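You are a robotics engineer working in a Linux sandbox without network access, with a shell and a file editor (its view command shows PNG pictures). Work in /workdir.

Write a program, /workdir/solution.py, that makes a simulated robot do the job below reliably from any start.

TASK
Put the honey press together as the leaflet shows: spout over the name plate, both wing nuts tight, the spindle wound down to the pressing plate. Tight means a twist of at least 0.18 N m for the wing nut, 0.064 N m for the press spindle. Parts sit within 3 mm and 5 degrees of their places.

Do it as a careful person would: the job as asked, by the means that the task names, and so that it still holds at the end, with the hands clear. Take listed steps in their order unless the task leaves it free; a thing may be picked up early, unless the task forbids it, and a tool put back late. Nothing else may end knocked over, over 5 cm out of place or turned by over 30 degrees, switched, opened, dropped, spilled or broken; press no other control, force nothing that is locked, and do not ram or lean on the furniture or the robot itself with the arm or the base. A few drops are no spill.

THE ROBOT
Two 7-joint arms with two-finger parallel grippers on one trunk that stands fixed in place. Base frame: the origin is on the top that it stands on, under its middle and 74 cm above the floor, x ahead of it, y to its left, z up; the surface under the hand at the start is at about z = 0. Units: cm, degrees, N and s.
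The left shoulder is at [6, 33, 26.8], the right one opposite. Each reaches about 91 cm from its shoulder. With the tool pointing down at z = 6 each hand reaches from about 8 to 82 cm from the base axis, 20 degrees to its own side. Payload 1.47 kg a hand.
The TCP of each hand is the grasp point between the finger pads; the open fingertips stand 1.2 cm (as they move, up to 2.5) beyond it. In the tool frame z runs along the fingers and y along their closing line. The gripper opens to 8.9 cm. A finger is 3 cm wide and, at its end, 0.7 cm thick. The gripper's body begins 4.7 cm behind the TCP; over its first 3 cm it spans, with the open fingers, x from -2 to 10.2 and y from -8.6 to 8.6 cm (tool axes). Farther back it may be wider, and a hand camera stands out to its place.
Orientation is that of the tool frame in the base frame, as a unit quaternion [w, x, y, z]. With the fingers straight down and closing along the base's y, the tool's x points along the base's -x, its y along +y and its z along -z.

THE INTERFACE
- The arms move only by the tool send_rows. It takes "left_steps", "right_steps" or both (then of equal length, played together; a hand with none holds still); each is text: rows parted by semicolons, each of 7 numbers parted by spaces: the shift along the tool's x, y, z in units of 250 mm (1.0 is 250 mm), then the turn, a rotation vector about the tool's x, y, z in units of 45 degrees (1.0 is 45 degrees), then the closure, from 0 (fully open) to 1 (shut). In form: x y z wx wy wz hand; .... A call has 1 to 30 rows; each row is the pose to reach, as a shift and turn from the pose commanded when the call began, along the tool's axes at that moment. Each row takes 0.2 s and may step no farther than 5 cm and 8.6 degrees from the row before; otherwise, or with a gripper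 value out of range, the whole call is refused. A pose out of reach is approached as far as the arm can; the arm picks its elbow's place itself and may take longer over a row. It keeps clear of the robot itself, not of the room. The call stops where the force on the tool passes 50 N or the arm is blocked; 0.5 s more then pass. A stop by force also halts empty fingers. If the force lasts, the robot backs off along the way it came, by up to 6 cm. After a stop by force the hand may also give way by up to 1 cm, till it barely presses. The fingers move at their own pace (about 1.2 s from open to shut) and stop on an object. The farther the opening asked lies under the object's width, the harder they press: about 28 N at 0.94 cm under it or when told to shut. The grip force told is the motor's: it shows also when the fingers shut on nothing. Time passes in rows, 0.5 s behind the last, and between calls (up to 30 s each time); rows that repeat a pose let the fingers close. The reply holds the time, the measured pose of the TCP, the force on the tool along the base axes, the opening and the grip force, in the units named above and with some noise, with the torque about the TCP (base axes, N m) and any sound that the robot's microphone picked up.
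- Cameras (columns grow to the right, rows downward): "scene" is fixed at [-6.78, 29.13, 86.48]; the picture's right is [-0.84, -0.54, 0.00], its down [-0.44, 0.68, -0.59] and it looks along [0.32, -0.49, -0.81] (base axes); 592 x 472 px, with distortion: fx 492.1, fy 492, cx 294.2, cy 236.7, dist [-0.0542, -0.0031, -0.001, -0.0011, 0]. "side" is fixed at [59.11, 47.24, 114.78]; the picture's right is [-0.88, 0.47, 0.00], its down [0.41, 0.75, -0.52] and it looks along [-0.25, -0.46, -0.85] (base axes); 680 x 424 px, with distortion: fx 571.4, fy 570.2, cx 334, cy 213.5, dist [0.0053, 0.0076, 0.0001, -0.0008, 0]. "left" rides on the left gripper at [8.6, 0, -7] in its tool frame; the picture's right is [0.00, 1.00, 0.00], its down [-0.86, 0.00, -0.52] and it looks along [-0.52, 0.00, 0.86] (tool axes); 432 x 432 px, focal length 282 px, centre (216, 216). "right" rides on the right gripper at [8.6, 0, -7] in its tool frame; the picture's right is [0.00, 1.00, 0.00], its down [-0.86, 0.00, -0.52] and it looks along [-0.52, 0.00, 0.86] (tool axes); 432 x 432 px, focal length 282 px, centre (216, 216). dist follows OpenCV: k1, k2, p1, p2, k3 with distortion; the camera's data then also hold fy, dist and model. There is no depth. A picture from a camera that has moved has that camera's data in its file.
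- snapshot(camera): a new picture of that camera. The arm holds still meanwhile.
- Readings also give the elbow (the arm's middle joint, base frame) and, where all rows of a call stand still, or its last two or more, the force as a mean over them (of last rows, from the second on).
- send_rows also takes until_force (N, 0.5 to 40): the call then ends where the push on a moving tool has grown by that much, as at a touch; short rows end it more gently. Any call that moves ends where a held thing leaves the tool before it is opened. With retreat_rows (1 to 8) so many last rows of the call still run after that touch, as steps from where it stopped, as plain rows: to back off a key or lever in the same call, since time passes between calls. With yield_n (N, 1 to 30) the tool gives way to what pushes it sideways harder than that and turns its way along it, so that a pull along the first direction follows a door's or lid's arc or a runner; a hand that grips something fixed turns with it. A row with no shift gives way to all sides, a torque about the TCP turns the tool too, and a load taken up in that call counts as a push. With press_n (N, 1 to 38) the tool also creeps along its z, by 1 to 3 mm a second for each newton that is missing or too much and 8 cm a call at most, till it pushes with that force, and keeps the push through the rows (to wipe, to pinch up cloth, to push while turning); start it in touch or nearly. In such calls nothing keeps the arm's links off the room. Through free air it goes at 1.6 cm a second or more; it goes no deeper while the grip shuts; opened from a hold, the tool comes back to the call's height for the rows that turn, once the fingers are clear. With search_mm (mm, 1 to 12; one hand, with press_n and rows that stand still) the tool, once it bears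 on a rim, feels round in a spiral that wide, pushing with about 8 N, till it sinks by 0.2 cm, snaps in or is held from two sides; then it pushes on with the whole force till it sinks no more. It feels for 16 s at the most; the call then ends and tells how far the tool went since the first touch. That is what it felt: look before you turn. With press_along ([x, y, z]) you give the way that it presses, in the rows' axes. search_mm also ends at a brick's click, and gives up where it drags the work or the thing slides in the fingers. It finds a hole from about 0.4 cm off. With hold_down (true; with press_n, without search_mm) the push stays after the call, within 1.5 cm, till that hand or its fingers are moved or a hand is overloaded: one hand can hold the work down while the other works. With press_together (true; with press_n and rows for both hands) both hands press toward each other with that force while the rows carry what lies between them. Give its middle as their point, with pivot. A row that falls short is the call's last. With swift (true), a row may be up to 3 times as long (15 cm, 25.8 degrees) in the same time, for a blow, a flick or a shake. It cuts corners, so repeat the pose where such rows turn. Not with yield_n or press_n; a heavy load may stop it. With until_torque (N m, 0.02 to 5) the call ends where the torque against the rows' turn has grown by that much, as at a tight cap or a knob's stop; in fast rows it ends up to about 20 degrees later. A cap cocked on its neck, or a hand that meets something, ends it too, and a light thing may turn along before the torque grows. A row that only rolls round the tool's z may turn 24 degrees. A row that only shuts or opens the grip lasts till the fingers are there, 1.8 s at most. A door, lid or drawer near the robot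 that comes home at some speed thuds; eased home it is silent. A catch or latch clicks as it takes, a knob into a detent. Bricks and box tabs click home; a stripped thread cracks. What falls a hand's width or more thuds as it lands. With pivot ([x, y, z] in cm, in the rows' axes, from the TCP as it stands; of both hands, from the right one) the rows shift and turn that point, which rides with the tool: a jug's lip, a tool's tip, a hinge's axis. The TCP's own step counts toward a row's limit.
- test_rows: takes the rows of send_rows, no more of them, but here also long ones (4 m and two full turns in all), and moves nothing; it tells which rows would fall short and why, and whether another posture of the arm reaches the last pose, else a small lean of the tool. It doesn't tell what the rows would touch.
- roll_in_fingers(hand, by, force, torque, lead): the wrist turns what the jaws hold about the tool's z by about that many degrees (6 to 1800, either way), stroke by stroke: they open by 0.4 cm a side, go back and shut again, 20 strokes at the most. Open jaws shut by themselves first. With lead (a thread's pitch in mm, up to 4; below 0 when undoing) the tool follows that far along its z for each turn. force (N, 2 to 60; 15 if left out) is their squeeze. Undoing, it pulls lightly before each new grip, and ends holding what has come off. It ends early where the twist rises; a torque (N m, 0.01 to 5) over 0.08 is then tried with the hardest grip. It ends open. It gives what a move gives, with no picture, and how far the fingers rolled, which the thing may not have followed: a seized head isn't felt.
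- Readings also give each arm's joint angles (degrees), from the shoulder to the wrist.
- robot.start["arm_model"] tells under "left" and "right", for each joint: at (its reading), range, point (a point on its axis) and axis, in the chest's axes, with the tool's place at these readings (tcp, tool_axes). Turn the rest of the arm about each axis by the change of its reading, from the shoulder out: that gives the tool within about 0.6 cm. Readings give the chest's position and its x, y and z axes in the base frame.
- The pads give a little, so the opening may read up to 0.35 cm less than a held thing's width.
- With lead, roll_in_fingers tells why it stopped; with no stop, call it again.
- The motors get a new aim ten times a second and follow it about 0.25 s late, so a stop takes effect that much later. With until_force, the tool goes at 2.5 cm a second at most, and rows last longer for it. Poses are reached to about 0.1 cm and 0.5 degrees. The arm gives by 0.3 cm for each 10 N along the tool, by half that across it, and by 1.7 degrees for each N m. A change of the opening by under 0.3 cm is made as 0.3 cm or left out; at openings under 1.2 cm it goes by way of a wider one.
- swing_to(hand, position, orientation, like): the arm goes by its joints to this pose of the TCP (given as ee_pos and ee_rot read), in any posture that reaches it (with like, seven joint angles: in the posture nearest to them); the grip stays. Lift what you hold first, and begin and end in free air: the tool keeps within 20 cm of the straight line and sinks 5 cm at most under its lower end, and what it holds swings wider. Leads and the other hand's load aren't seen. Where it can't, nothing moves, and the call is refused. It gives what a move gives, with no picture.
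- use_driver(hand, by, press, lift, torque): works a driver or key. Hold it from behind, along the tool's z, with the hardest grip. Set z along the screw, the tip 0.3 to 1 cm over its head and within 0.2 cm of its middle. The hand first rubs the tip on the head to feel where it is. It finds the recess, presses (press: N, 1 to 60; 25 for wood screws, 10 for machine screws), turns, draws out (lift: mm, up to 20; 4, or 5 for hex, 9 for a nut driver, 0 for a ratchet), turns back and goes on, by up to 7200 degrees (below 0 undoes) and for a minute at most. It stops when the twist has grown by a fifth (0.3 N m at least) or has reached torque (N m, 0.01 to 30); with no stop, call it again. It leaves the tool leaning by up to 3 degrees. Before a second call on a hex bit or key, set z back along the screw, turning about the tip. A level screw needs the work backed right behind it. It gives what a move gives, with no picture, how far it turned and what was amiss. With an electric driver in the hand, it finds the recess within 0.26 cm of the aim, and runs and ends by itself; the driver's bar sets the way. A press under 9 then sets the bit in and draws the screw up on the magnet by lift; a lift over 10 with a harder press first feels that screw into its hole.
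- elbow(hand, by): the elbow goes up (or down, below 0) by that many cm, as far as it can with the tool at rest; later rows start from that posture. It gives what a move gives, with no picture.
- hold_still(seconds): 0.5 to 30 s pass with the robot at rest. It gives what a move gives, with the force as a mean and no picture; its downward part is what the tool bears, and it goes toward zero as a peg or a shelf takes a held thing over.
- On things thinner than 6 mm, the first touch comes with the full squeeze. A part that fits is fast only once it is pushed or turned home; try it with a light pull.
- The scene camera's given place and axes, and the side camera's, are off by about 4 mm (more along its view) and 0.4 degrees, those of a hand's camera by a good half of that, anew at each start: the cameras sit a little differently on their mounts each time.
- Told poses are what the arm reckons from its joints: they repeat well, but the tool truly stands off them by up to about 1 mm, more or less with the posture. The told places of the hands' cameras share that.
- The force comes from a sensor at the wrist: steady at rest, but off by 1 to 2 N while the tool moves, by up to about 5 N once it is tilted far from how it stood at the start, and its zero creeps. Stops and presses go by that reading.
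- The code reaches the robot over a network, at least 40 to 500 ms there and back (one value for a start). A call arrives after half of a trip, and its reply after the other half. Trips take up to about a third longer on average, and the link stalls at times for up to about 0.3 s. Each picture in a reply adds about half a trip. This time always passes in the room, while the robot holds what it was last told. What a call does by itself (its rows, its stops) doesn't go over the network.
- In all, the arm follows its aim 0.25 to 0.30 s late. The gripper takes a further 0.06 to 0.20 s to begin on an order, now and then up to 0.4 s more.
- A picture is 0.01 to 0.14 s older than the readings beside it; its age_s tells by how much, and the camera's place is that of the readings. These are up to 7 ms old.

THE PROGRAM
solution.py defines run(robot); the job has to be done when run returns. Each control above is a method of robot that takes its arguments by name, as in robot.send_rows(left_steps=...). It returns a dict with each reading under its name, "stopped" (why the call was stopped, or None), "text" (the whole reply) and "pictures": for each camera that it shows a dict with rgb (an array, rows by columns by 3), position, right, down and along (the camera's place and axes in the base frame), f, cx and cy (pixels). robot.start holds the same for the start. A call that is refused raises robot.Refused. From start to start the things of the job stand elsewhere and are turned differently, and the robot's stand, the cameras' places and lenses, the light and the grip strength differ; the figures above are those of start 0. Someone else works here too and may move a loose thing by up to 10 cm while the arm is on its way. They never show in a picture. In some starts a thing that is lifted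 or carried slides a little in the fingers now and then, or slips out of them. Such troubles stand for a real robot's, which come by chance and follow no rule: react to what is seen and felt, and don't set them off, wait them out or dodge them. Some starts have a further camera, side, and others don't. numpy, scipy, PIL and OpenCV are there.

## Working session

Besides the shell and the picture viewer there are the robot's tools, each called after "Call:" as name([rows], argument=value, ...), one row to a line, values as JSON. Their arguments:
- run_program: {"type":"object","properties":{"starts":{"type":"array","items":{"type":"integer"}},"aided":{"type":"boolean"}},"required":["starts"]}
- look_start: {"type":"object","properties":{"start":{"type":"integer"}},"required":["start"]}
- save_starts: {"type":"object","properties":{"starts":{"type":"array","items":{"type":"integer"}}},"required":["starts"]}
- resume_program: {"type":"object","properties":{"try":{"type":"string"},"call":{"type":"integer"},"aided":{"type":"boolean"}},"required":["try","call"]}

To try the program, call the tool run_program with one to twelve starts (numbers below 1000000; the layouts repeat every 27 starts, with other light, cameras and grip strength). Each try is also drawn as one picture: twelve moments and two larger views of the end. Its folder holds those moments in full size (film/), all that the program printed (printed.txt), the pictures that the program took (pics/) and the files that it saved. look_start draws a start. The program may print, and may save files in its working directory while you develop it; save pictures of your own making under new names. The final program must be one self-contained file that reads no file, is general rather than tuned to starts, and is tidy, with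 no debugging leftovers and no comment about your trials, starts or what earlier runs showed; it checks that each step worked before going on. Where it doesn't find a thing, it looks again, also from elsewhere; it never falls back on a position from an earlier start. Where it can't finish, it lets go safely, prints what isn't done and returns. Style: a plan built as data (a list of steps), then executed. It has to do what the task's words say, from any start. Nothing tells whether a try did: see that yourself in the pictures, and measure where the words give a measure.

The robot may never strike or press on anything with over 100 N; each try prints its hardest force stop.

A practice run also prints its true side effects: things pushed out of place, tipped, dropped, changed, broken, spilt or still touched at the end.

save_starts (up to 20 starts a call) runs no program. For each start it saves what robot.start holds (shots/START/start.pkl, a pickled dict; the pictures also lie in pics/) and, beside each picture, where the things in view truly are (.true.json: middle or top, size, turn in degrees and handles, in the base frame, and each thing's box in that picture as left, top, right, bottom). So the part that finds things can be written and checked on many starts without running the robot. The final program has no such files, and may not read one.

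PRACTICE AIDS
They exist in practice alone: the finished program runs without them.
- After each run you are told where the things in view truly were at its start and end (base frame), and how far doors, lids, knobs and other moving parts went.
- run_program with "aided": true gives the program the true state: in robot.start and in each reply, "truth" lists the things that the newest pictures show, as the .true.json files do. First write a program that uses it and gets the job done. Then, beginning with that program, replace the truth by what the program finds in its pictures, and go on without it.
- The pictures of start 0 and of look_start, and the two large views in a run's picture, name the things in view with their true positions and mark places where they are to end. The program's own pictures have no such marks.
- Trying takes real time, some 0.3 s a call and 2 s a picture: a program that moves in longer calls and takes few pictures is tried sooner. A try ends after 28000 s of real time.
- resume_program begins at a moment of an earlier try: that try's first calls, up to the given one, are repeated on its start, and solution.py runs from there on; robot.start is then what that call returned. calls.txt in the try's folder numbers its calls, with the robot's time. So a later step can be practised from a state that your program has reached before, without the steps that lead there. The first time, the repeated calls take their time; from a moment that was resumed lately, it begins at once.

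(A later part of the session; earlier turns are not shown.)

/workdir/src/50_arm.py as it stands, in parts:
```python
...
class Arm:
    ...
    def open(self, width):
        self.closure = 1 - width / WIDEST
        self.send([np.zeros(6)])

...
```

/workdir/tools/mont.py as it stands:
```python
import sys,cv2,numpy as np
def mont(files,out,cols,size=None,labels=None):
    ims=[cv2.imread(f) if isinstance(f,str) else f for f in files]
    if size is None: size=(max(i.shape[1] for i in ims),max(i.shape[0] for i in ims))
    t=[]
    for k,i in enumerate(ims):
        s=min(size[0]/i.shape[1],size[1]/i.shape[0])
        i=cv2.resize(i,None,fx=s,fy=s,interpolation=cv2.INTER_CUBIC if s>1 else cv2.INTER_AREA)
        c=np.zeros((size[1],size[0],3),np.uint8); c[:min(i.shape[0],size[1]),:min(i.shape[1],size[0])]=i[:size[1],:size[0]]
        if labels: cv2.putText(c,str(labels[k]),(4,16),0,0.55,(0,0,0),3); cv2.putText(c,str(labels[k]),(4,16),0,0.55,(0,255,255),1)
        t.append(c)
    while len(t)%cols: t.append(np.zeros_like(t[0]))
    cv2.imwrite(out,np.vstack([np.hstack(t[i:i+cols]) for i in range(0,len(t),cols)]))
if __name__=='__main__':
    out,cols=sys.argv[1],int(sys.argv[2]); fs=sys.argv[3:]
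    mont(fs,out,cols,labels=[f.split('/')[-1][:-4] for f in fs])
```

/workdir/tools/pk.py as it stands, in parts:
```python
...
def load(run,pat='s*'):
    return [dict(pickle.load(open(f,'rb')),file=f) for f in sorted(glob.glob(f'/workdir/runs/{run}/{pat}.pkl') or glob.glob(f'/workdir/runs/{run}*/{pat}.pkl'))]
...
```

View /workdir/runs/039_start340/film.png

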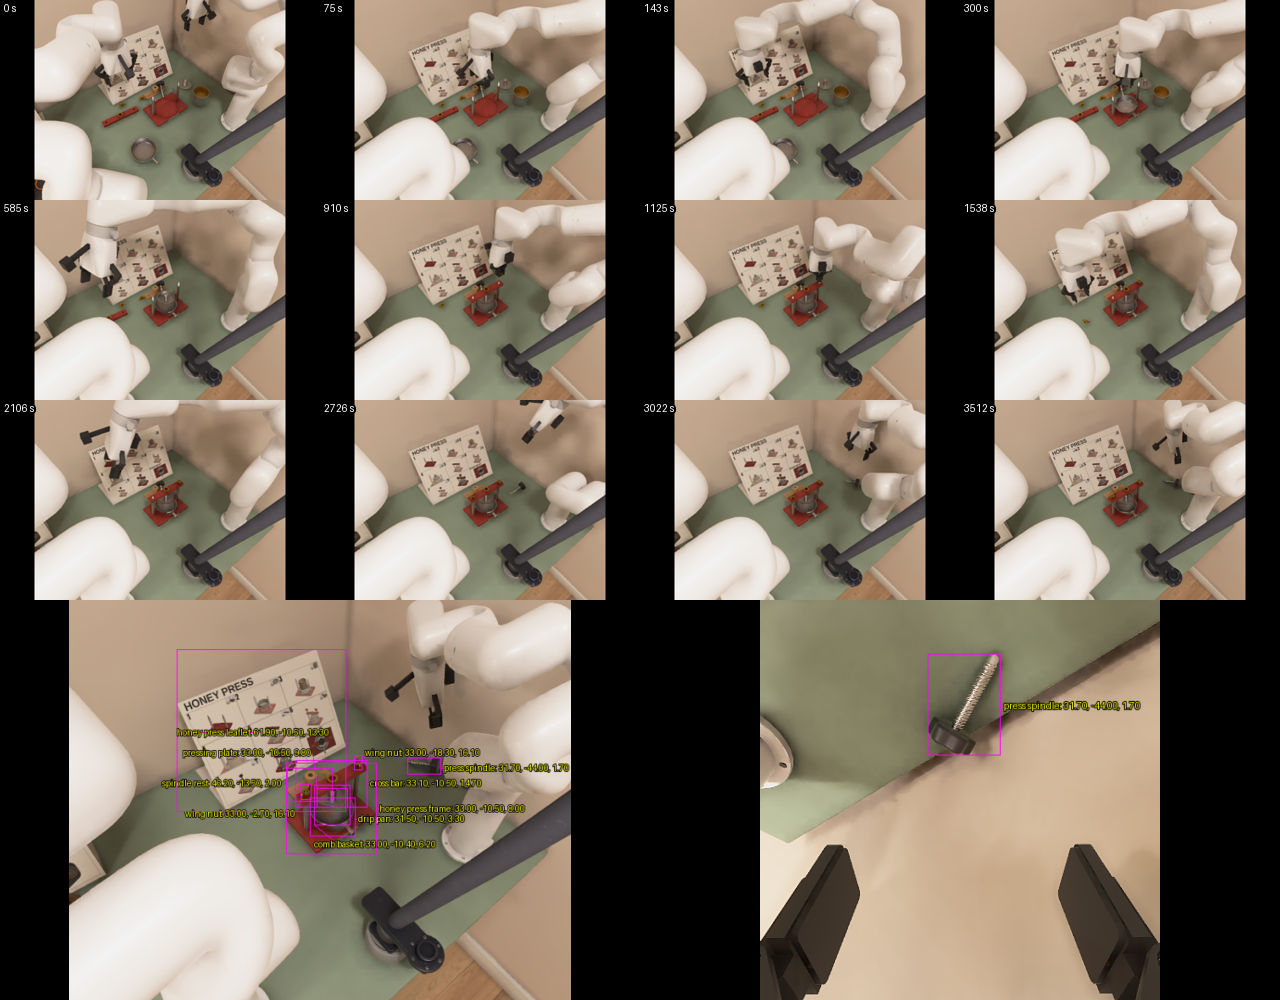

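```bash
cd /workdir; cat src/60_hands.py; cat tools/plain.py
```

```text
# ---------------------------------------------------------------------------- grips

@dataclass(eq=False)
class Grip:
    at: np.ndarray          # the tool's pose in the part's frame
    width: float            # of the part between the pads
    opening: float          # of the jaws on the way in and out
    cost: float = 0.0
    beside: float = 0.0     # how far along its x the hand comes down before it slides to the grip
    back: float = 0.0       # how far it draws back along its z before it rises from the part
    rough: bool = False     # whether the part may turn in the jaws as they close

    def holds(self, opening):
        return opening > 0.2 if self.rough else abs(opening - self.width) < min(0.6, 0.1 + self.width / 5)

    def entry(self, T):
        return T @ self.at @ shift(self.beside)


def pinch(point, azimuth, tilt, depth, width):
    """The tool pose whose jaws close level along the azimuth and reach depth below the point.

    The tool leans by tilt about the closing line; above 0, its camera is on the upper side.
    """
    c, s = math.cos(math.radians(tilt)), abs(math.sin(math.radians(tilt)))
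    from_tip = max((depth - 1.5 * s) / c, min(depth / (c + s), 0.6))
    aside = math.copysign(1.5 - (depth - from_tip * c) / s, tilt) if s > 1e-6 else 0.0
    return shift(*point) @ turn('z', azimuth - 90) @ DOWN @ turn('y', tilt) \
        @ shift(aside, 0, from_tip - fingertip(width))


TILTS = (0, 15, -15, 30)
OVERTURNED = 140    # a part that leans by more has to be laid on its side first


def wall_grips(radius, rim, depth, width, azimuths):
    return [Grip(pinch(apply(turn('z', a), np.array([radius, 0, rim - 0.5])), a + flip, tilt, depth - 0.5, width),
                 width, 2.6, abs(tilt) / 12) for a in azimuths for flip in (0, 180) for tilt in TILTS]


def upright_grips(kind):
    """The ways to hold a part that stands as it will in the press."""
    if kind == 'pan':
        return wall_grips(5.6, 3.0, 1.6, 0.4, [a for a in range(-150, 181, 15) if abs(a) > 25])
    if kind == 'basket':
        return [Grip(pinch((0, 0, z), a, tilt, 1.0, 8.6), 8.6, WIDEST, abs(tilt) / 12 + z - 5.8, beside)
                for a in range(0, 360, 20) for tilt in TILTS for z in (5.8, 7.0) for beside in (3.2, -3.2)]
    if kind == 'plate':
        return [Grip(pinch((0, 0, 3.8), a, tilt, 1.0, 2.2), 2.2, 4.2, abs(tilt) / 12)
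                for a in range(0, 360, 20) for tilt in TILTS]
    if kind == 'bar':
        return [Grip(pinch((x, 0, 0.9), a, tilt, 0.65, 3.0), 3.0, 5.0, abs(tilt) / 6 + 2 * abs(x))
                for a in (90, -90) for x in (0, -3, 3) for tilt in TILTS]
    if kind == 'nut':
        return [Grip(pinch((0, 0, 0.9), a, tilt, 0.75, 1.8), 1.8, 3.2, abs(tilt) / 12) for a in (90, -90) for tilt in TILTS] \
            + [Grip(pinch((0, 0, 1.9), a, tilt, 1.5, 4.0), 4.0, 5.2, 4 + abs(tilt) / 12) for a in (0, 180) for tilt in TILTS]
    return [Grip(pinch((0, 0, 8.4), a, tilt, 1.0 + abs(tilt) / 50, 4.8), 4.8, 6.6, abs(tilt) / 12)
            for a in range(30, 390, 60) for tilt in TILTS]


def righting_grips(kind, T):
    """The grips in which a part that has fallen over, and lies at the pose T, can be turned back."""
    back, along = inverse(T), heading(T @ turn('y', -90))
    if lean(T) > OVERTURNED:
        return rough_grips(kind, T)
    if kind == 'basket':
        return [Grip(back @ pinch(apply(T, np.array([0, 0, 6.5])), along + side, tilt, 1.0, 8.6), 8.6, WIDEST, abs(tilt - 40) / 20)
                for side in (90, -90) for tilt in (50, 35, 20, 0, -15, -30)]
    if kind == 'spindle':
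        return [Grip(back @ pinch(apply(T, np.array([0, 0, 8.35])), along + 90, tilt, depth, 4.7), 4.7, 6.4,
                     abs(tilt - 40) / 20 + 2 - depth) for tilt in (50, 40, 30, 15, 0) for depth in (2.0, 1.4)]
    if kind == 'nut' and abs(T[2, 0]) < 0.45:
        # The jaws take it from wing tip to wing tip, and follow its roll as far as the table lets them.
        middle, bank = apply(T, np.array([0, 0, 1.8])), 0.6 * math.atan(T[2, 0] / T[2, 1])
        deepest = middle[2] + 0.1 - 2.7 * abs(math.sin(bank))
        return [Grip(turn('z', math.degrees(bank)) @ back @ pinch(middle, along + side, tilt, depth, 4.0), 4.0, 5.2,
                     cost + abs(tilt) / 30 / depth + 4 * (min(deepest, 1.0) - depth))
                for side, tilt, cost in ((-90, 0, 0), (-90, -10, 0), (-90, -20, 0), (-90, -30, 0), (90, 35, 0), (90, 50, 0), (90, 0, 6))
                for depth in {min(deepest, 1.0), min(deepest, 0.65)} if abs(tilt) < 15 or depth > 0.62]
    if kind == 'bar' and abs(T[2, 1]) > 0.9:
        return [Grip(back @ pinch(apply(T, np.array([0, 0, 1.2])) + [0, 0, 0.6], along + side, tilt, 0.6, 2.4), 2.4, 3.4,
                     abs(tilt) / 12, back=3) for side in (0, 180) for tilt in (0, 15, -15)]
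    return []


def rough_grips(kind, T):
    """Grips on a part however it lies; best are those where the pads meet it at places that face each other."""
    solids, grips = SHAPES[kind], []
    middle = shift(*middle_of(kind, np.eye(4)))
    along = heading(T @ turn('y', -90)) if lean(T) > 25 else heading(T)
    for azimuth, tilt in itertools.product(range(0, 360, 15), (0, 15, -15, -30, 35, 50)):
        tool = middle @ pose(axes=(inverse(T) @ turn('z', along + azimuth) @ DOWN @ turn('y', tilt))[:3, :3])
        eye = (tool @ shift(z=-500))[:3, 3]
        x, y, z = apply(inverse(tool), np.concatenate([solid.edges(eye, 0.1)[0] for solid in solids])).T
        for aside, tips in itertools.product(np.arange(-3, 3.1, 0.5), z.min() + np.arange(0.6, 3.5, 0.3)):
            between, well_on = (np.abs(x - aside) < 1.6) & (z < tips + 0.1), (np.abs(x - aside) < 1.2) & (z < tips - 0.3)
            if not well_on.any():
                continue
            low, high = y[between].min(), y[between].max()
            a, b = (np.c_[x, z][well_on & touches] for touches in (y < low + 0.06, y > high - 0.06))
            if len(a) and len(b) and high - low < 8.3:
                skew = np.linalg.norm(np.maximum(0, np.maximum(a.min(0) - b.max(0), b.min(0) - a.max(0)))) / (high - low)
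                both = np.r_[a, b]
                cost = 8 * skew + np.linalg.norm(both.mean(0)) / 2 + 0.3 / (0.2 + np.ptp(both, axis=0).max()) \
                    + np.hypot(aside - both[:, 0].mean(), tips - 0.8 - both[:, 1].mean()) / 2 \
                    + abs(tilt) / 60 + 3 * math.sin(math.radians(2 * azimuth)) ** 2
                ends = tool @ shift(aside, (low + high) / 2, tips)
                if skew < 0.6 and (T @ ends)[2, 3] > 0.1 + 1.5 * abs((T @ ends)[2, 0]):
                    grips.append(Grip(ends @ shift(z=-fingertip(high - low)), high - low,
                                      min(WIDEST, math.ceil(2 * (high - low + 0.8)) / 2), cost, rough=True))
    return grips


def toppling(kind, T):
    """Attitudes in which a part that lay at T is let go, so that it comes to stand, or else to lie on its side; best first."""
    if lean(T) > OVERTURNED:
        return [turn('x', angle) @ turn('z', roll) for angle in (105, -105, 120, -120) for roll in (0, 90)[:1 + (kind != 'bar')]]
    return [turn('x', math.copysign(angle, T[2, 1])) for angle in ((35, 42, 49) if kind == 'bar' else (10, 20, 30))]


def shifts(kind, T):
    """Ways to bring a part elsewhere on the table, as grips and the attitudes to leave it in; best first."""
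    level = nudge(np.r_[0, 0, 0, unit(np.cross(T[:3, 2], (0, 0, 1))) * (lean(T) - 86)]) @ T if 97 < lean(T) < 120 else T
    if lean(T) > 25:
        if kind != 'spindle':
            yield righting_grips(kind, T), toppling(kind, T)
        yield righting_grips(kind, T), [level]
    elif kind == 'basket':
        yield wall_grips(4.03, 8.0, 2.1, 0.5, range(0, 360, 20)), [shift()]
    elif kind != 'spindle':
        yield upright_grips(kind), [shift()]
    yield rough_grips(kind, T), [level]


def resting(kind, T):
    """The poses in which a part may come to rest when it is let go at T."""
    if lean(T) < 55 and kind != 'spindle':
        return [levelled(T, 0)]
    if kind == 'nut' and abs(T[2, 0]) < 0.2:
        return [T @ turn('z', roll) for roll in (18, -18)]
    return [T]


def bulk(kind):
    """Spheres that enclose a part, for its clearance while it is carried."""
    def ring(radius, z, size):
        return [(radius * math.cos(a), radius * math.sin(a), z, size) for a in np.radians(np.arange(0, 360, 30))]

    return np.array({
        'pan': ring(4.6, 1.5, 1.7) + [(0, 0, 1.5, 1.6), (7.9, 0, 1.0, 1.0)],
        'basket': ring(3.0, 1.5, 1.7) + ring(3.0, 4, 1.7) + ring(3.0, 6.5, 1.7),
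        'plate': ring(3.0, 0.6, 1.1) + [(0, 0, 1.2, 1.3)],
        'bar': [(x, 0, 1.0, 1.7) for x in np.linspace(-8.5, 8.5, 11)],
        'nut': [(0, 0, 0.8, 1.1), (1.3, 0, 1.4, 1.0), (-1.3, 0, 1.4, 1.0)],
        'spindle': ring(1.6, 8.4, 1.1) + [(0, 0, z, 0.7) for z in np.linspace(0.6, 7, 7)]}[kind])


def middle_of(kind, T):
    return apply(T, bulk(kind)[:, :3].mean(0))


# replays pictures of an untraced run with the present src
import glob,json,os,types,sys
exec(''.join(open(f).read() for f in sorted(glob.glob('/workdir/src/*.py'))))
np.set_printoptions(precision=2,suppress=True,linewidth=170)
sys.path.insert(0,'/workdir/tools')
from mont import mont
def pics(run,side='right'): return sorted(int(os.path.basename(f).split('_')[0]) for f in glob.glob(f'/workdir/runs/{run}/pics/*_{side}.png'))
def new_arm(): return types.SimpleNamespace(opening=8.88,mount=np.zeros(6),held=None,hues=np.zeros((60,60)),chain=types.SimpleNamespace(shoulder=np.array([6,-33,26.8])))
def view(run,n,arm,side='right'):
    f=f'/workdir/runs/{run}/pics/{n:03d}_{side}.'; p=json.load(open(f+'json')); p['rgb']=cv2.imread(f+'png')[...,::-1].copy(); return View(p,arm)
def fmt(T): return '%s h%.0f l%.0f'%(T[:3,3].round(1),heading(T@turn('y',-90)) if lean(T)>45 else heading(T),lean(T))
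class Eyes:
    """A mover that hands out recorded pictures."""
    def __init__(s,run,ns):
        s.run,s.ns,s.bench=run,list(ns),Bench(); s.arms=[new_arm(),new_arm()]; s.arms[1].chain.shoulder=np.array([6,33,26.8])
        class A: pass
        for k,a in enumerate(s.arms): b=A(); b.__dict__.update(vars(a)); b.open=lambda w:None; b.tool=np.eye(4); s.arms[k]=b
        s.seen=[]
    def look(s,arm,*a,**k): s.seen.append(view(s.run,s.ns.pop(0),arm)); return s.seen[-1]
def first_survey(run):
    m=Eyes(run,pics(run)[1:]); s=Scout(m); s.survey(); return s
```

```bash
cd /workdir; cat tmp/z1.py; python3 - <<'E'
import json,glob,os,numpy as np
calls={int(l.split()[0]):l.split()[1] for l in open('runs/039_start340/calls.txt')}
snaps=[int(l.split()[0]) for l in open('runs/039_start340/calls.txt') if 'snapshot' in l]
F=sorted(glob.glob('runs/039_start340/pics/*_right.json')+glob.glob('runs/039_start340/pics/*_left.json'))
print(len(F),len(snaps))
F=[f for f in F if not os.path.basename(f).startswith('000')]
for f,c in zip(F,snaps):
    p=json.load(open(f)); P=np.array(p['position']); a=np.array(p['along']); hit=P-a*P[2]/a[2]
    if 1900<float(calls[c])<2760: print(os.path.basename(f)[:-5],c,calls[c],P.round(0),hit[:2].round(0))
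E
```

```text
import sys; _argv=sys.argv; sys.argv=sys.argv[:1]
exec(open('/workdir/tools/fake.py').read().replace("if __name__=='__main__':","if False:"))
def setup(st):
    r=Fake(st); job=r.job=Job(r); r.true,_=layout(st); r.out=[]; r.step=''
    for a in job.mover.arms: r.setq(a.side,PARKED[a.side]); a.rest(); a.aim=a.tool
    job.bench.corner=r.true.corner.copy(); job.poses.update({k:v.copy() for k,v in r.true.poses.items()}); job.bench.clutter=r.true.clutter; job.scout.calibrated=set(job.mover.arms)
    for part in ('pan','basket','plate','bar','nut 1'): job.poses[part]=SEATS[part].place(job.poses,SEATS[part].yaws[0])
    return job
def nut_at(x,y,yaw,roll): return standing(x,y,0,yaw)@shift(0,1.1,0.89)@turn('x',90)@turn('z',roll)
if __name__=='__main__':
  rng=np.random.default_rng(int(_argv[1])); jobs={st:setup(st) for st in (10,12,3,7)}
  while True:
    st=rng.choice(list(jobs)); job=jobs[st]; F=job.poses['frame'][:2,3]
    x,y=rng.uniform(10,52),rng.uniform(job.bench.corner[1]+3,F[1]+25); yaw=rng.uniform(0,360); roll=rng.choice([0,18.5,-18.5]); T=nut_at(x,y,yaw,roll)
    P=np.concatenate([s.corners for s in shape_of('nut',T)]); S=job.bench.solids(['nut 2'])[1:]+job.scout.robot
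    if min(s.distance(P).min() for s in S)<0.3 or (abs(x-F[0])<7 and abs(y-F[1])<10): continue
    job.poses['nut 2']=T; t=time.time(); e=job.thoroughly(job.next_errand,'nut 2')
    print(st,'%.1f %.1f %.0f %.1f'%(x,y,yaw,roll),('%s %.1f %.1f %s'%(e.arm.side,e.cost,e.sequel,'rough' if e.grip.rough else 'fine')) if e else 'none 99 99 -','%.0fs'%(time.time()-t),flush=True)
246 244
1826_right 979 1925.5 [ 30. -31.  32.] [ 30. -51.]
1831_right 986 1939.2 [ 38. -33.  19.] [ 26. -50.]
1841_right 992 1967.0 [ 31. -25.  51.] [ 43. -38.]
1846_right 995 1976.8 [28.  7. 51.] [45.  1.]
1851_right 1012 2007.3 [35. 17. 52.] [33. 11.]
1857_right 1018 2018.8 [ 35. -10.  52.] [29. -8.]
1862_right 1023 2026.4 [ 41. -33.  52.] [ 35. -31.]
1867_right 1029 2034.0 [ 31. -33.  52.] [ 27. -28.]
1873_right 1034 2041.2 [ 30. -31.  32.] [ 30. -51.]
1878_right 1039 2047.4 [ 38. -34.  19.] [ 26. -50.]
1889_right 1045 2062.7 [ 30. -28.  52.] [ 36. -27.]
1895_right 1062 2093.5 [19.  9. 51.] [36. 13.]
189_right 1067 2102.6 [ 40. -18.  26.] [29. -7.]
1900_right 1072 2110.0 [26. 25. 52.] [28. 19.]
1905_right 1077 2117.3 [37.  1. 51.] [20. -3.]
1914_right 1082 2125.7 [ 32. -26.  52.] [ 26. -28.]
1919_right 1087 2131.4 [ 33. -36.  51.] [ 16. -31.]
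1924_right 1092 2145.2 [ 30. -31.  32.] [ 30. -51.]
1929_right 1099 2158.5 [ 38. -33.  19.] [ 26. -50.]
197_right 1106 2172.5 [25. -3. 26.] [ 37. -15.]
203_right 1109 2182.3 [ 33. -22.  26.] [ 22. -33.]
211_right 1125 2212.7 [ 24. -31.  28.] [ 29. -26.]
219_right 1132 2225.8 [ 32. -32.  32.] [  3. -15.]
222_right 1138 2235.1 [ 32. -32.  15.] [ 19. -24.]
234_right 1141 2244.9 [ 35. -34.  32.] [  7. -17.]
238_right 1149 2257.2 [ 38. -19.  32.] [22.  9.]
245_right 1153 2262.7 [ 38. -19.  15.] [31. -6.]
251_right 1157 2268.4 [ 38. -19.  15.] [31. -6.]
254_right 1170 2289.2 [ 38. -19.  15.] [30. -6.]
265_right 1175 2297.7 [ 43. -10.  28.] [ 26. -10.]
270_right 1181 2305.1 [26. -4. 28.] [ 38. -15.]
276_right 1184 2309.8 [ 40. -22.  21.] [ 40. -34.]
282_right 1319 2595.0 [ 47. -37.  21.] [ 38. -28.]
289_right 1324 2603.3 [ 43. -39.  33.] [ 36. -20.]
292_right 1329 2610.5 [ 43. -39.  15.] [ 40. -30.]
300_right 1335 2621.3 [ 43. -39.  33.] [ 36. -20.]
305_right 1342 2644.5 [38. -4. 33.] [ 26. -19.]
309_right 1345 2653.9 [38. -4. 23.] [ 30. -15.]
320_right 1366 2688.3 [39. -4. 28.] [ 27. -16.]
327_right 1372 2699.8 [ 27. -17.  28.] [39. -5.]
333_right 1377 2707.2 [43.  1. 24.] [43. 15.]
341_right 1382 2714.6 [43. 21. 24.] [43.  7.]
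347_right 1391 2726.1 [44. 20. 31.] [42.  1.]
350_right 1396 2732.1 [44. 20. 13.] [43. 12.]
361_right 1401 2742.4 [ 29. -28.  52.] [ 35. -27.]
367_right 1408 2754.3 [19.  9. 51.] [36. 13.]
```

```bash
cd /workdir; cat > tools/where.py <<'E'
# usage: where.py <run> <t0> <t1>: the pictures of an untraced run, with call, time, camera place and the spot looked at
import json,glob,os,sys,numpy as np
run=sys.argv[1]; t0,t1=map(float,sys.argv[2:4])
L=[l.split() for l in open(f'/workdir/runs/{run}/calls.txt')]
snaps=[l for l in L if l[-1]=='snapshot']
F=glob.glob(f'/workdir/runs/{run}/pics/*_right.json')+glob.glob(f'/workdir/runs/{run}/pics/*_left.json')
F=sorted((f for f in F if not os.path.basename(f).startswith('000')),key=lambda f:int(os.path.basename(f).split('_')[0]))
for f,l in zip(F,snaps):
    p=json.load(open(f)); P=np.array(p['position']); a=np.array(p['along']); hit=P-a*P[2]/a[2]
    if t0<float(l[1])<t1: print(os.path.basename(f)[:-5],l[0],l[1],P.round(0),hit[:2].round(0))
E
python3 tools/where.py 039_start340 1980 2480
```

```text
1079_right 1012 2007.3 [ 32. -31.  52.] [ 38. -30.]
1085_right 1018 2018.8 [21.  8. 51.] [39. 10.]
1090_right 1023 2026.4 [29. 23. 52.] [29. 17.]
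1096_right 1029 2034.0 [29. -4. 52.] [22. -4.]
1101_right 1034 2041.2 [ 46. -28.  51.] [ 28. -29.]
1106_right 1039 2047.4 [ 35. -38.  51.] [ 19. -30.]
1112_left 1045 2062.7 [29. 57. 18.] [37. 50.]
1129_right 1062 2093.5 [ 30. -25.  51.] [ 42. -38.]
1134_right 1067 2102.6 [27.  7. 51.] [44.  2.]
1140_right 1072 2110.0 [34. 18. 52.] [32. 11.]
1145_right 1077 2117.3 [34. -9. 52.] [28. -8.]
1150_right 1082 2125.7 [ 40. -33.  52.] [ 34. -31.]
1155_right 1087 2131.4 [ 30. -33.  52.] [ 26. -28.]
1160_right 1092 2145.2 [39.  9. 18.] [39. 20.]
1167_right 1099 2158.5 [39. 23. 18.] [39. 12.]
1174_right 1106 2172.5 [39.  6. 30.] [42. 26.]
1177_right 1109 2182.3 [38.  6. 13.] [40. 14.]
1193_right 1125 2212.7 [47. 15. 18.] [35. 15.]
1201_right 1132 2225.8 [32. 15. 18.] [43. 16.]
1207_right 1138 2235.1 [33. 22. 30.] [44.  7.]
1210_right 1141 2244.9 [33. 22. 13.] [38. 16.]
1218_right 1149 2257.2 [33. 22. 30.] [44.  7.]
1222_right 1153 2262.7 [29.  5. 30.] [ 38. -11.]
1226_right 1157 2268.4 [30.  5. 26.] [36. -9.]
1239_right 1170 2289.2 [38.  2. 33.] [ 24. -12.]
1244_right 1175 2297.7 [26. -3. 34.] [46. -3.]
1250_right 1181 2305.1 [24. -3. 29.] [42. -3.]
1253_right 1184 2309.8 [42. -3. 29.] [24. -3.]
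```

```bash
cd /workdir; python3 tools/where.py 039_start340 2480 2830
```

```text
1391_right 1319 2595.0 [28.  3. 33.] [ 42. -12.]
1396_right 1324 2603.3 [40. -3. 33.] [20. -3.]
1401_right 1329 2610.5 [ 52. -24.  23.] [ 42. -14.]
1407_right 1335 2621.3 [46. -8. 23.] [ 46. -22.]
1414_right 1342 2644.5 [ 56. -22.  33.] [ 38. -14.]
1417_right 1345 2653.9 [ 56. -22.  16.] [ 47. -18.]
1438_right 1366 2688.3 [ 28. -27.  52.] [ 35. -25.]
1444_right 1372 2699.8 [18.  9. 51.] [35. 15.]
1449_right 1377 2707.2 [25. 27. 52.] [28. 21.]
1454_right 1382 2714.6 [35.  3. 51.] [19. -2.]
1464_right 1391 2726.1 [ 31. -25.  52.] [ 25. -27.]
1469_right 1396 2732.1 [ 32. -35.  51.] [ 15. -32.]
1474_right 1401 2742.4 [ 41. -35.  22.] [ 27. -35.]
1481_right 1408 2754.3 [ 23. -35.  22.] [ 37. -35.]
1488_right 1415 2768.9 [ 33. -28.  30.] [ 31. -46.]
1491_right 1418 2777.7 [ 33. -28.  15.] [ 32. -37.]
1508_right 1435 2810.0 [ 35. -33.  52.] [ 41. -34.]
1514_right 1441 2821.7 [35.  6. 52.] [40.  2.]
1519_right 1446 2828.4 [32. 20. 52.] [31. 14.]
```

```bash
cd /workdir; P=runs/039_start340/pics; python3 tools/mont.py tmp/m.png 4 $P/1401_right.png $P/1414_right.png $P/1417_right.png $P/1438_right.png $P/1474_right.png $P/1488_right.png $P/1491_right.png $P/1508_right.png; sed -n '1345,1366p;1418,1435p' runs/039_start340/calls.txt | awk '{printf "%s:%s:%s ", $1,$2,$4}'
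```

```text
1345:2653.9:snapshot 1346:2655.3:send_rows 1347:2656.6:send_rows 1348:2657.7:send_rows 1349:2658.8:send_rows 1350:2661.2:send_rows 1351:2663.2:send_rows 1352:2664.5:hold_still 1353:2665.8:send_rows 1354:2667.9:send_rows 1355:2670.3:hold_still 1356:2671.9:send_rows 1357:2674.4:send_rows 1358:2676.7:hold_still 1359:2678.9:send_rows 1360:2681.1:swing_to 1361:2682.8:swing_to 1362:2684.3:swing_to 1363:2685.4:send_rows 1364:2686.5:send_rows 1365:2687.9:hold_still 1366:2688.3:snapshot 1418:2777.7:snapshot 1419:2778.9:send_rows 1420:2780.1:send_rows 1421:2783.2:send_rows 1422:2785.4:send_rows 1423:2786.8:hold_still 1424:2788.6:send_rows 1425:2790.9:hold_still 1426:2792.4:send_rows 1427:2794.7:send_rows 1428:2797.0:hold_still 1429:2798.9:send_rows 1430:2803.0:swing_to 1431:2806.2:swing_to 1432:2807.3:send_rows 1433:2808.3:send_rows 1434:2809.7:hold_still 1435:2810.0:snapshot 
```

View /workdir/tmp/m.png

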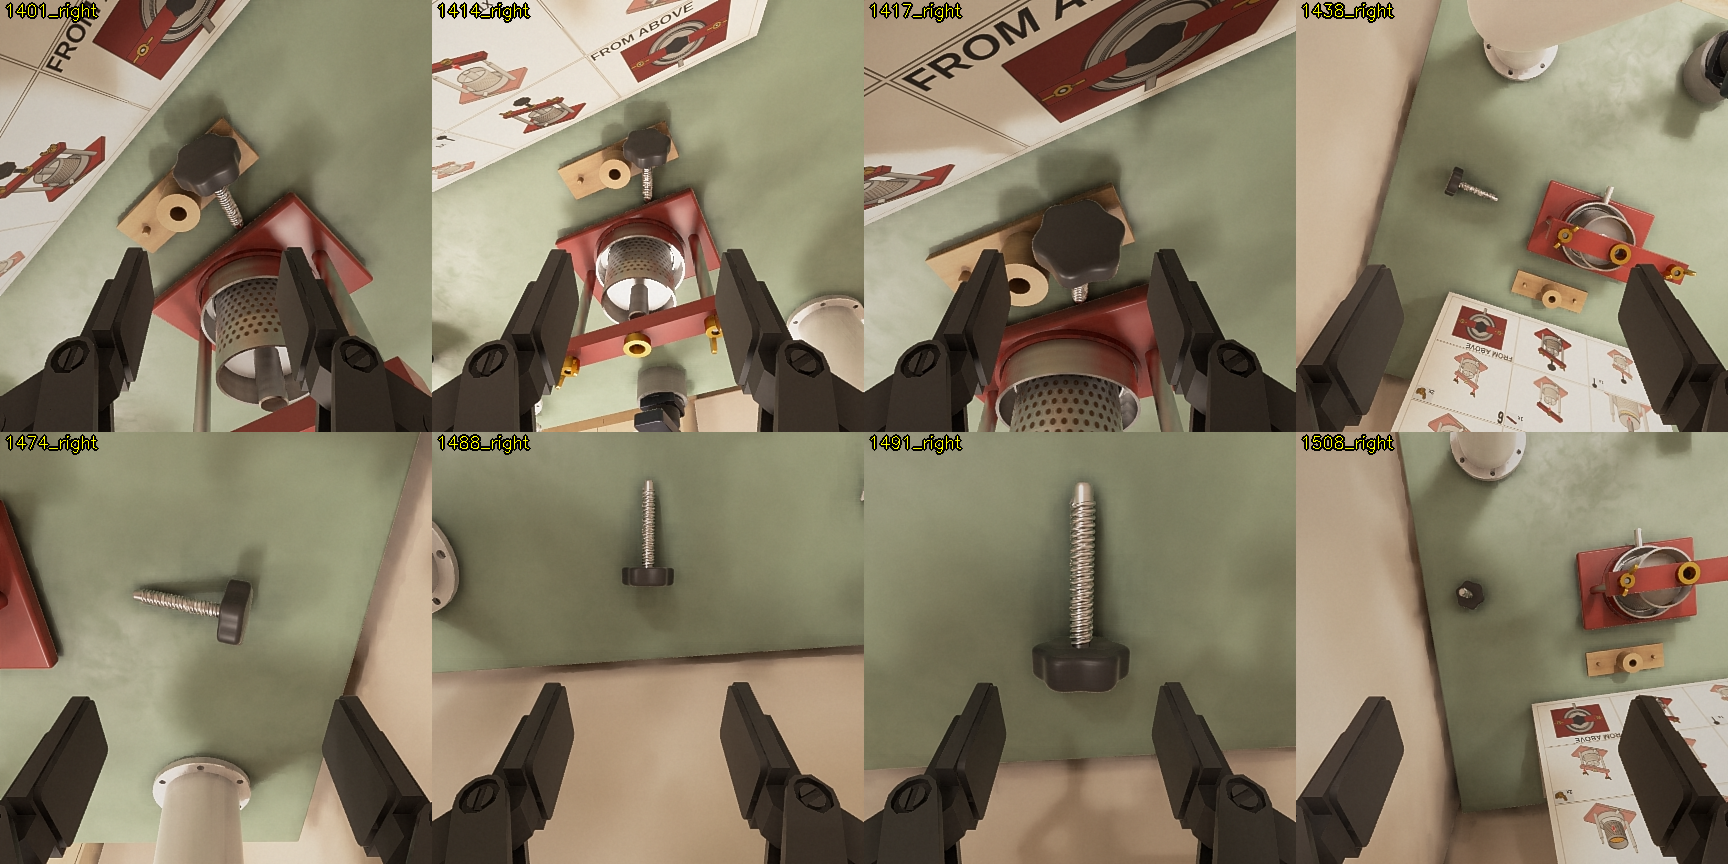

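```bash
cd /workdir; python3 tools/where.py 039_start340 2830 3060
```

```text
1524_right 1451 2835.6 [32. -7. 52.] [25. -6.]
1529_right 1456 2842.4 [ 38. -32.  52.] [ 32. -31.]
1534_right 1461 2848.2 [ 28. -33.  52.] [ 23. -29.]
1539_right 1466 2859.6 [ 29. -42.  24.] [ 34. -37.]
1549_right 1475 2874.0 [ 37. -33.  23.] [ 28. -43.]
1557_right 1483 2893.2 [ 39. -30.  30.] [  4. -72.]
1560_right 1486 2901.9 [ 39. -30.  15.] [ 21. -51.]
1578_right 1504 2939.5 [ 25. -36.  25.] [ 32. -36.]
1585_right 1511 2951.6 [ 38. -36.  23.] [ 23. -36.]
1595_right 1521 2972.2 [ 24. -31.  51.] [ 42. -34.]
1601_right 1527 2983.5 [25.  7. 51.] [42.  5.]
1606_right 1532 2990.8 [32. 20. 52.] [31. 13.]
1612_right 1538 2998.6 [32. -7. 52.] [25. -6.]
1617_right 1543 3005.9 [ 49. -34.  51.] [ 31. -31.]
1622_right 1548 3012.2 [ 28. -33.  52.] [ 23. -29.]
1629_right 1554 3024.5 [ 30. -31.  32.] [ 30. -51.]
1634_right 1559 3031.2 [ 38. -33.  19.] [ 26. -50.]
1645_right 1570 3052.8 [ 28. -27.  52.] [ 35. -25.]
```

```bash
cd /workdir; P=runs/039_start340/pics; python3 tools/mont.py tmp/m.png 3 $P/1539_right.png $P/1557_right.png $P/1560_right.png $P/1578_right.png $P/1585_right.png $P/1629_right.png; sed -n '1486,1504p' runs/039_start340/calls.txt | awk '{printf "%s:%s:%s ", $1,$2,$4}'; cat src/20_parts.py
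```

```text
1486:2901.9:snapshot 1487:2903.2:send_rows 1488:2904.2:send_rows 1489:2907.4:send_rows 1490:2909.1:send_rows 1491:2910.5:hold_still 1492:2911.8:send_rows 1493:2915.2:send_rows 1494:2918.5:send_rows 1495:2921.7:send_rows 1496:2923.4:send_rows 1497:2926.2:send_rows 1498:2929.5:swing_to 1499:2932.4:swing_to 1500:2935.1:swing_to 1501:2936.2:send_rows 1502:2937.8:send_rows 1503:2939.2:hold_still 1504:2939.5:snapshot 
# ---------------------------------------------------------------------------- the parts
# Each part has its origin in the middle of its underside, with z up as it ends up in the press.
# The frame's name plate faces its -x; the pan's spout lies along its x.

POST = 7.8            # from the middle of the frame to each post
BASE_TOP = 1.8
SHOULDER = 13.5       # where the cross bar rests on the posts
STUD_TOP = 16.0
PAN_FLOOR = 0.4
COMB_TOP = 5.2
BAR_TOP = 1.6
BUSH_TOP = 2.4
PLATE_TOP = 4.85
KNOB_BOTTOM = 7.6
WING = [(0.8, 0.18), (1.7, 0.65), (2.0, 1.9), (1.73, 2.18), (1.25, 2.18), (0.8, 1.3)]
KNOB = [(2.46 * math.cos(a), 2.46 * math.sin(a)) for lobe in range(0, 360, 60) for a in np.radians([lobe - 7, lobe + 7])]

SHAPES = {
    'frame': [box((-6.69, 6.69), (-9.95, 9.95), (0.65, 1.63), colour='red'),
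              tube(6.47, (BASE_TOP, 2.28), 6.06, foot=False)]
    + [tube(radius, span, at=shift(y=y)) for y in (-POST, POST)
       for radius, span in ((0.72, (BASE_TOP, SHOULDER)), (0.37, (SHOULDER, 15.92)))],
    'pan': [tube(5.82, (0, 3), 5.53, colour='grey', foot=False), tube(4.73, (PAN_FLOOR, 1.08), 4.52, foot=False),
            tube(0.55, (5.8, 8.8), at=shift(z=1.0) @ turn('y', 90))],
    'basket': [tube(4.3, (0, 8), 4.04, colour='yellow', foot=False), tube(4.04, (0, 5.25), foot=False)],
    'plate': [tube(3.93, (0, 0.7), colour='grey', foot=False), tube(1.1, (0.7, 4.78))],
    'bar': [box((-9.69, 9.69), (-1.49, 1.49), (0, 1.57), colour='red'), tube(1.37, (BAR_TOP, BUSH_TOP), 0.76)]
    + [tube(0.44, (1.56, 1.58), at=shift(x), foot=False) for x in (-POST, POST)],
    'nut': [tube(0.89, (0, 1.2), 0.42, colour='amber')]
    + [Solid((-0.16, 0.16), WING, at=turn('z', a) @ turn('x', 90), colour='amber') for a in (0, 180)],
    'spindle': [Solid((KNOB_BOTTOM, 9.1), KNOB, colour='black'), tube(0.57, (0.85, KNOB_BOTTOM), colour='grey'),
                tube(0.4, (0, 0.85))],
    'rest': [box((-7, 7), (-2.2, 2.2), (0, 0.77), colour='wood'), tube(1.7, (0.8, 4), 0.63)]
    + [tube(0.25, (0.8, 1.7), at=shift(x)) for x in (-5, 5)],
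    'leaflet': [Solid((-21, 21), [(-9.6, 0), (9.6, 0), (8.75, 26.2)], at=turn('x', 90), colour='other')],
}


@dataclass
class Lie:
    """A way for a thing to lie about."""
    at: np.ndarray
    period: float           # the angle through which the pose is turned in a search; 0 if the thing is round
    leeway: tuple = (0.8, 0.8, 0.05, 0.3, 0.3, 5)       # how far it may stray along and about its own axes
    colour: str = None      # how it looks from above, if not as when it stands


LIES = {
    'frame': [Lie(shift(), 180)],
    'leaflet': [Lie(turn('z', -30), 60, (2, 2, 0.05, 0.1, 0.5, 4))],
    'rest': [Lie(shift(), 180)],
    'basket': [Lie(shift(), 0), Lie(shift(0, 4, 4.3) @ turn('x', 90), 0, (0.8, 0.05, 0.8, 0.3, 12, 0), 'grey')],
    'pan': [Lie(shift(), 0)],
    'plate': [Lie(shift(), 0)],
    'bar': [Lie(shift(), 180), Lie(shift(z=BUSH_TOP) @ turn('x', 180), 180, (0.8, 0.8, 0.05, 0.3, 2, 5))]
    + [Lie(turn('z', a) @ shift(0, 0.8, 1.5) @ turn('x', 90), 180, (0.8, 0.05, 0.8, 0.3, 5, 0.3)) for a in (0, 180)],
    'spindle': [Lie(shift(z=0.8), 60, (0.8, 0.8, 0.2, 2, 2, 15)), Lie(shift(z=9.1) @ turn('x', 180), 60, (0.8, 0.8, 0.05, 0.3, 0.3, 15))]
    + [Lie(shift(0, 5, 0.45) @ turn('x', 73) @ turn('z', roll), 360, (0.8, 0.4, 0.8, 5, 8, 12)) for roll in (0, 30)],
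    'nut': [Lie(shift(z=0.6), 180, (0.5, 0.5, 0.6, 2, 2, 15)),
            Lie(shift(0, 1.1, 1.1) @ turn('x', 90), 360, (0.5, 0.5, 0.5, 4, 15, 8))],
}
```

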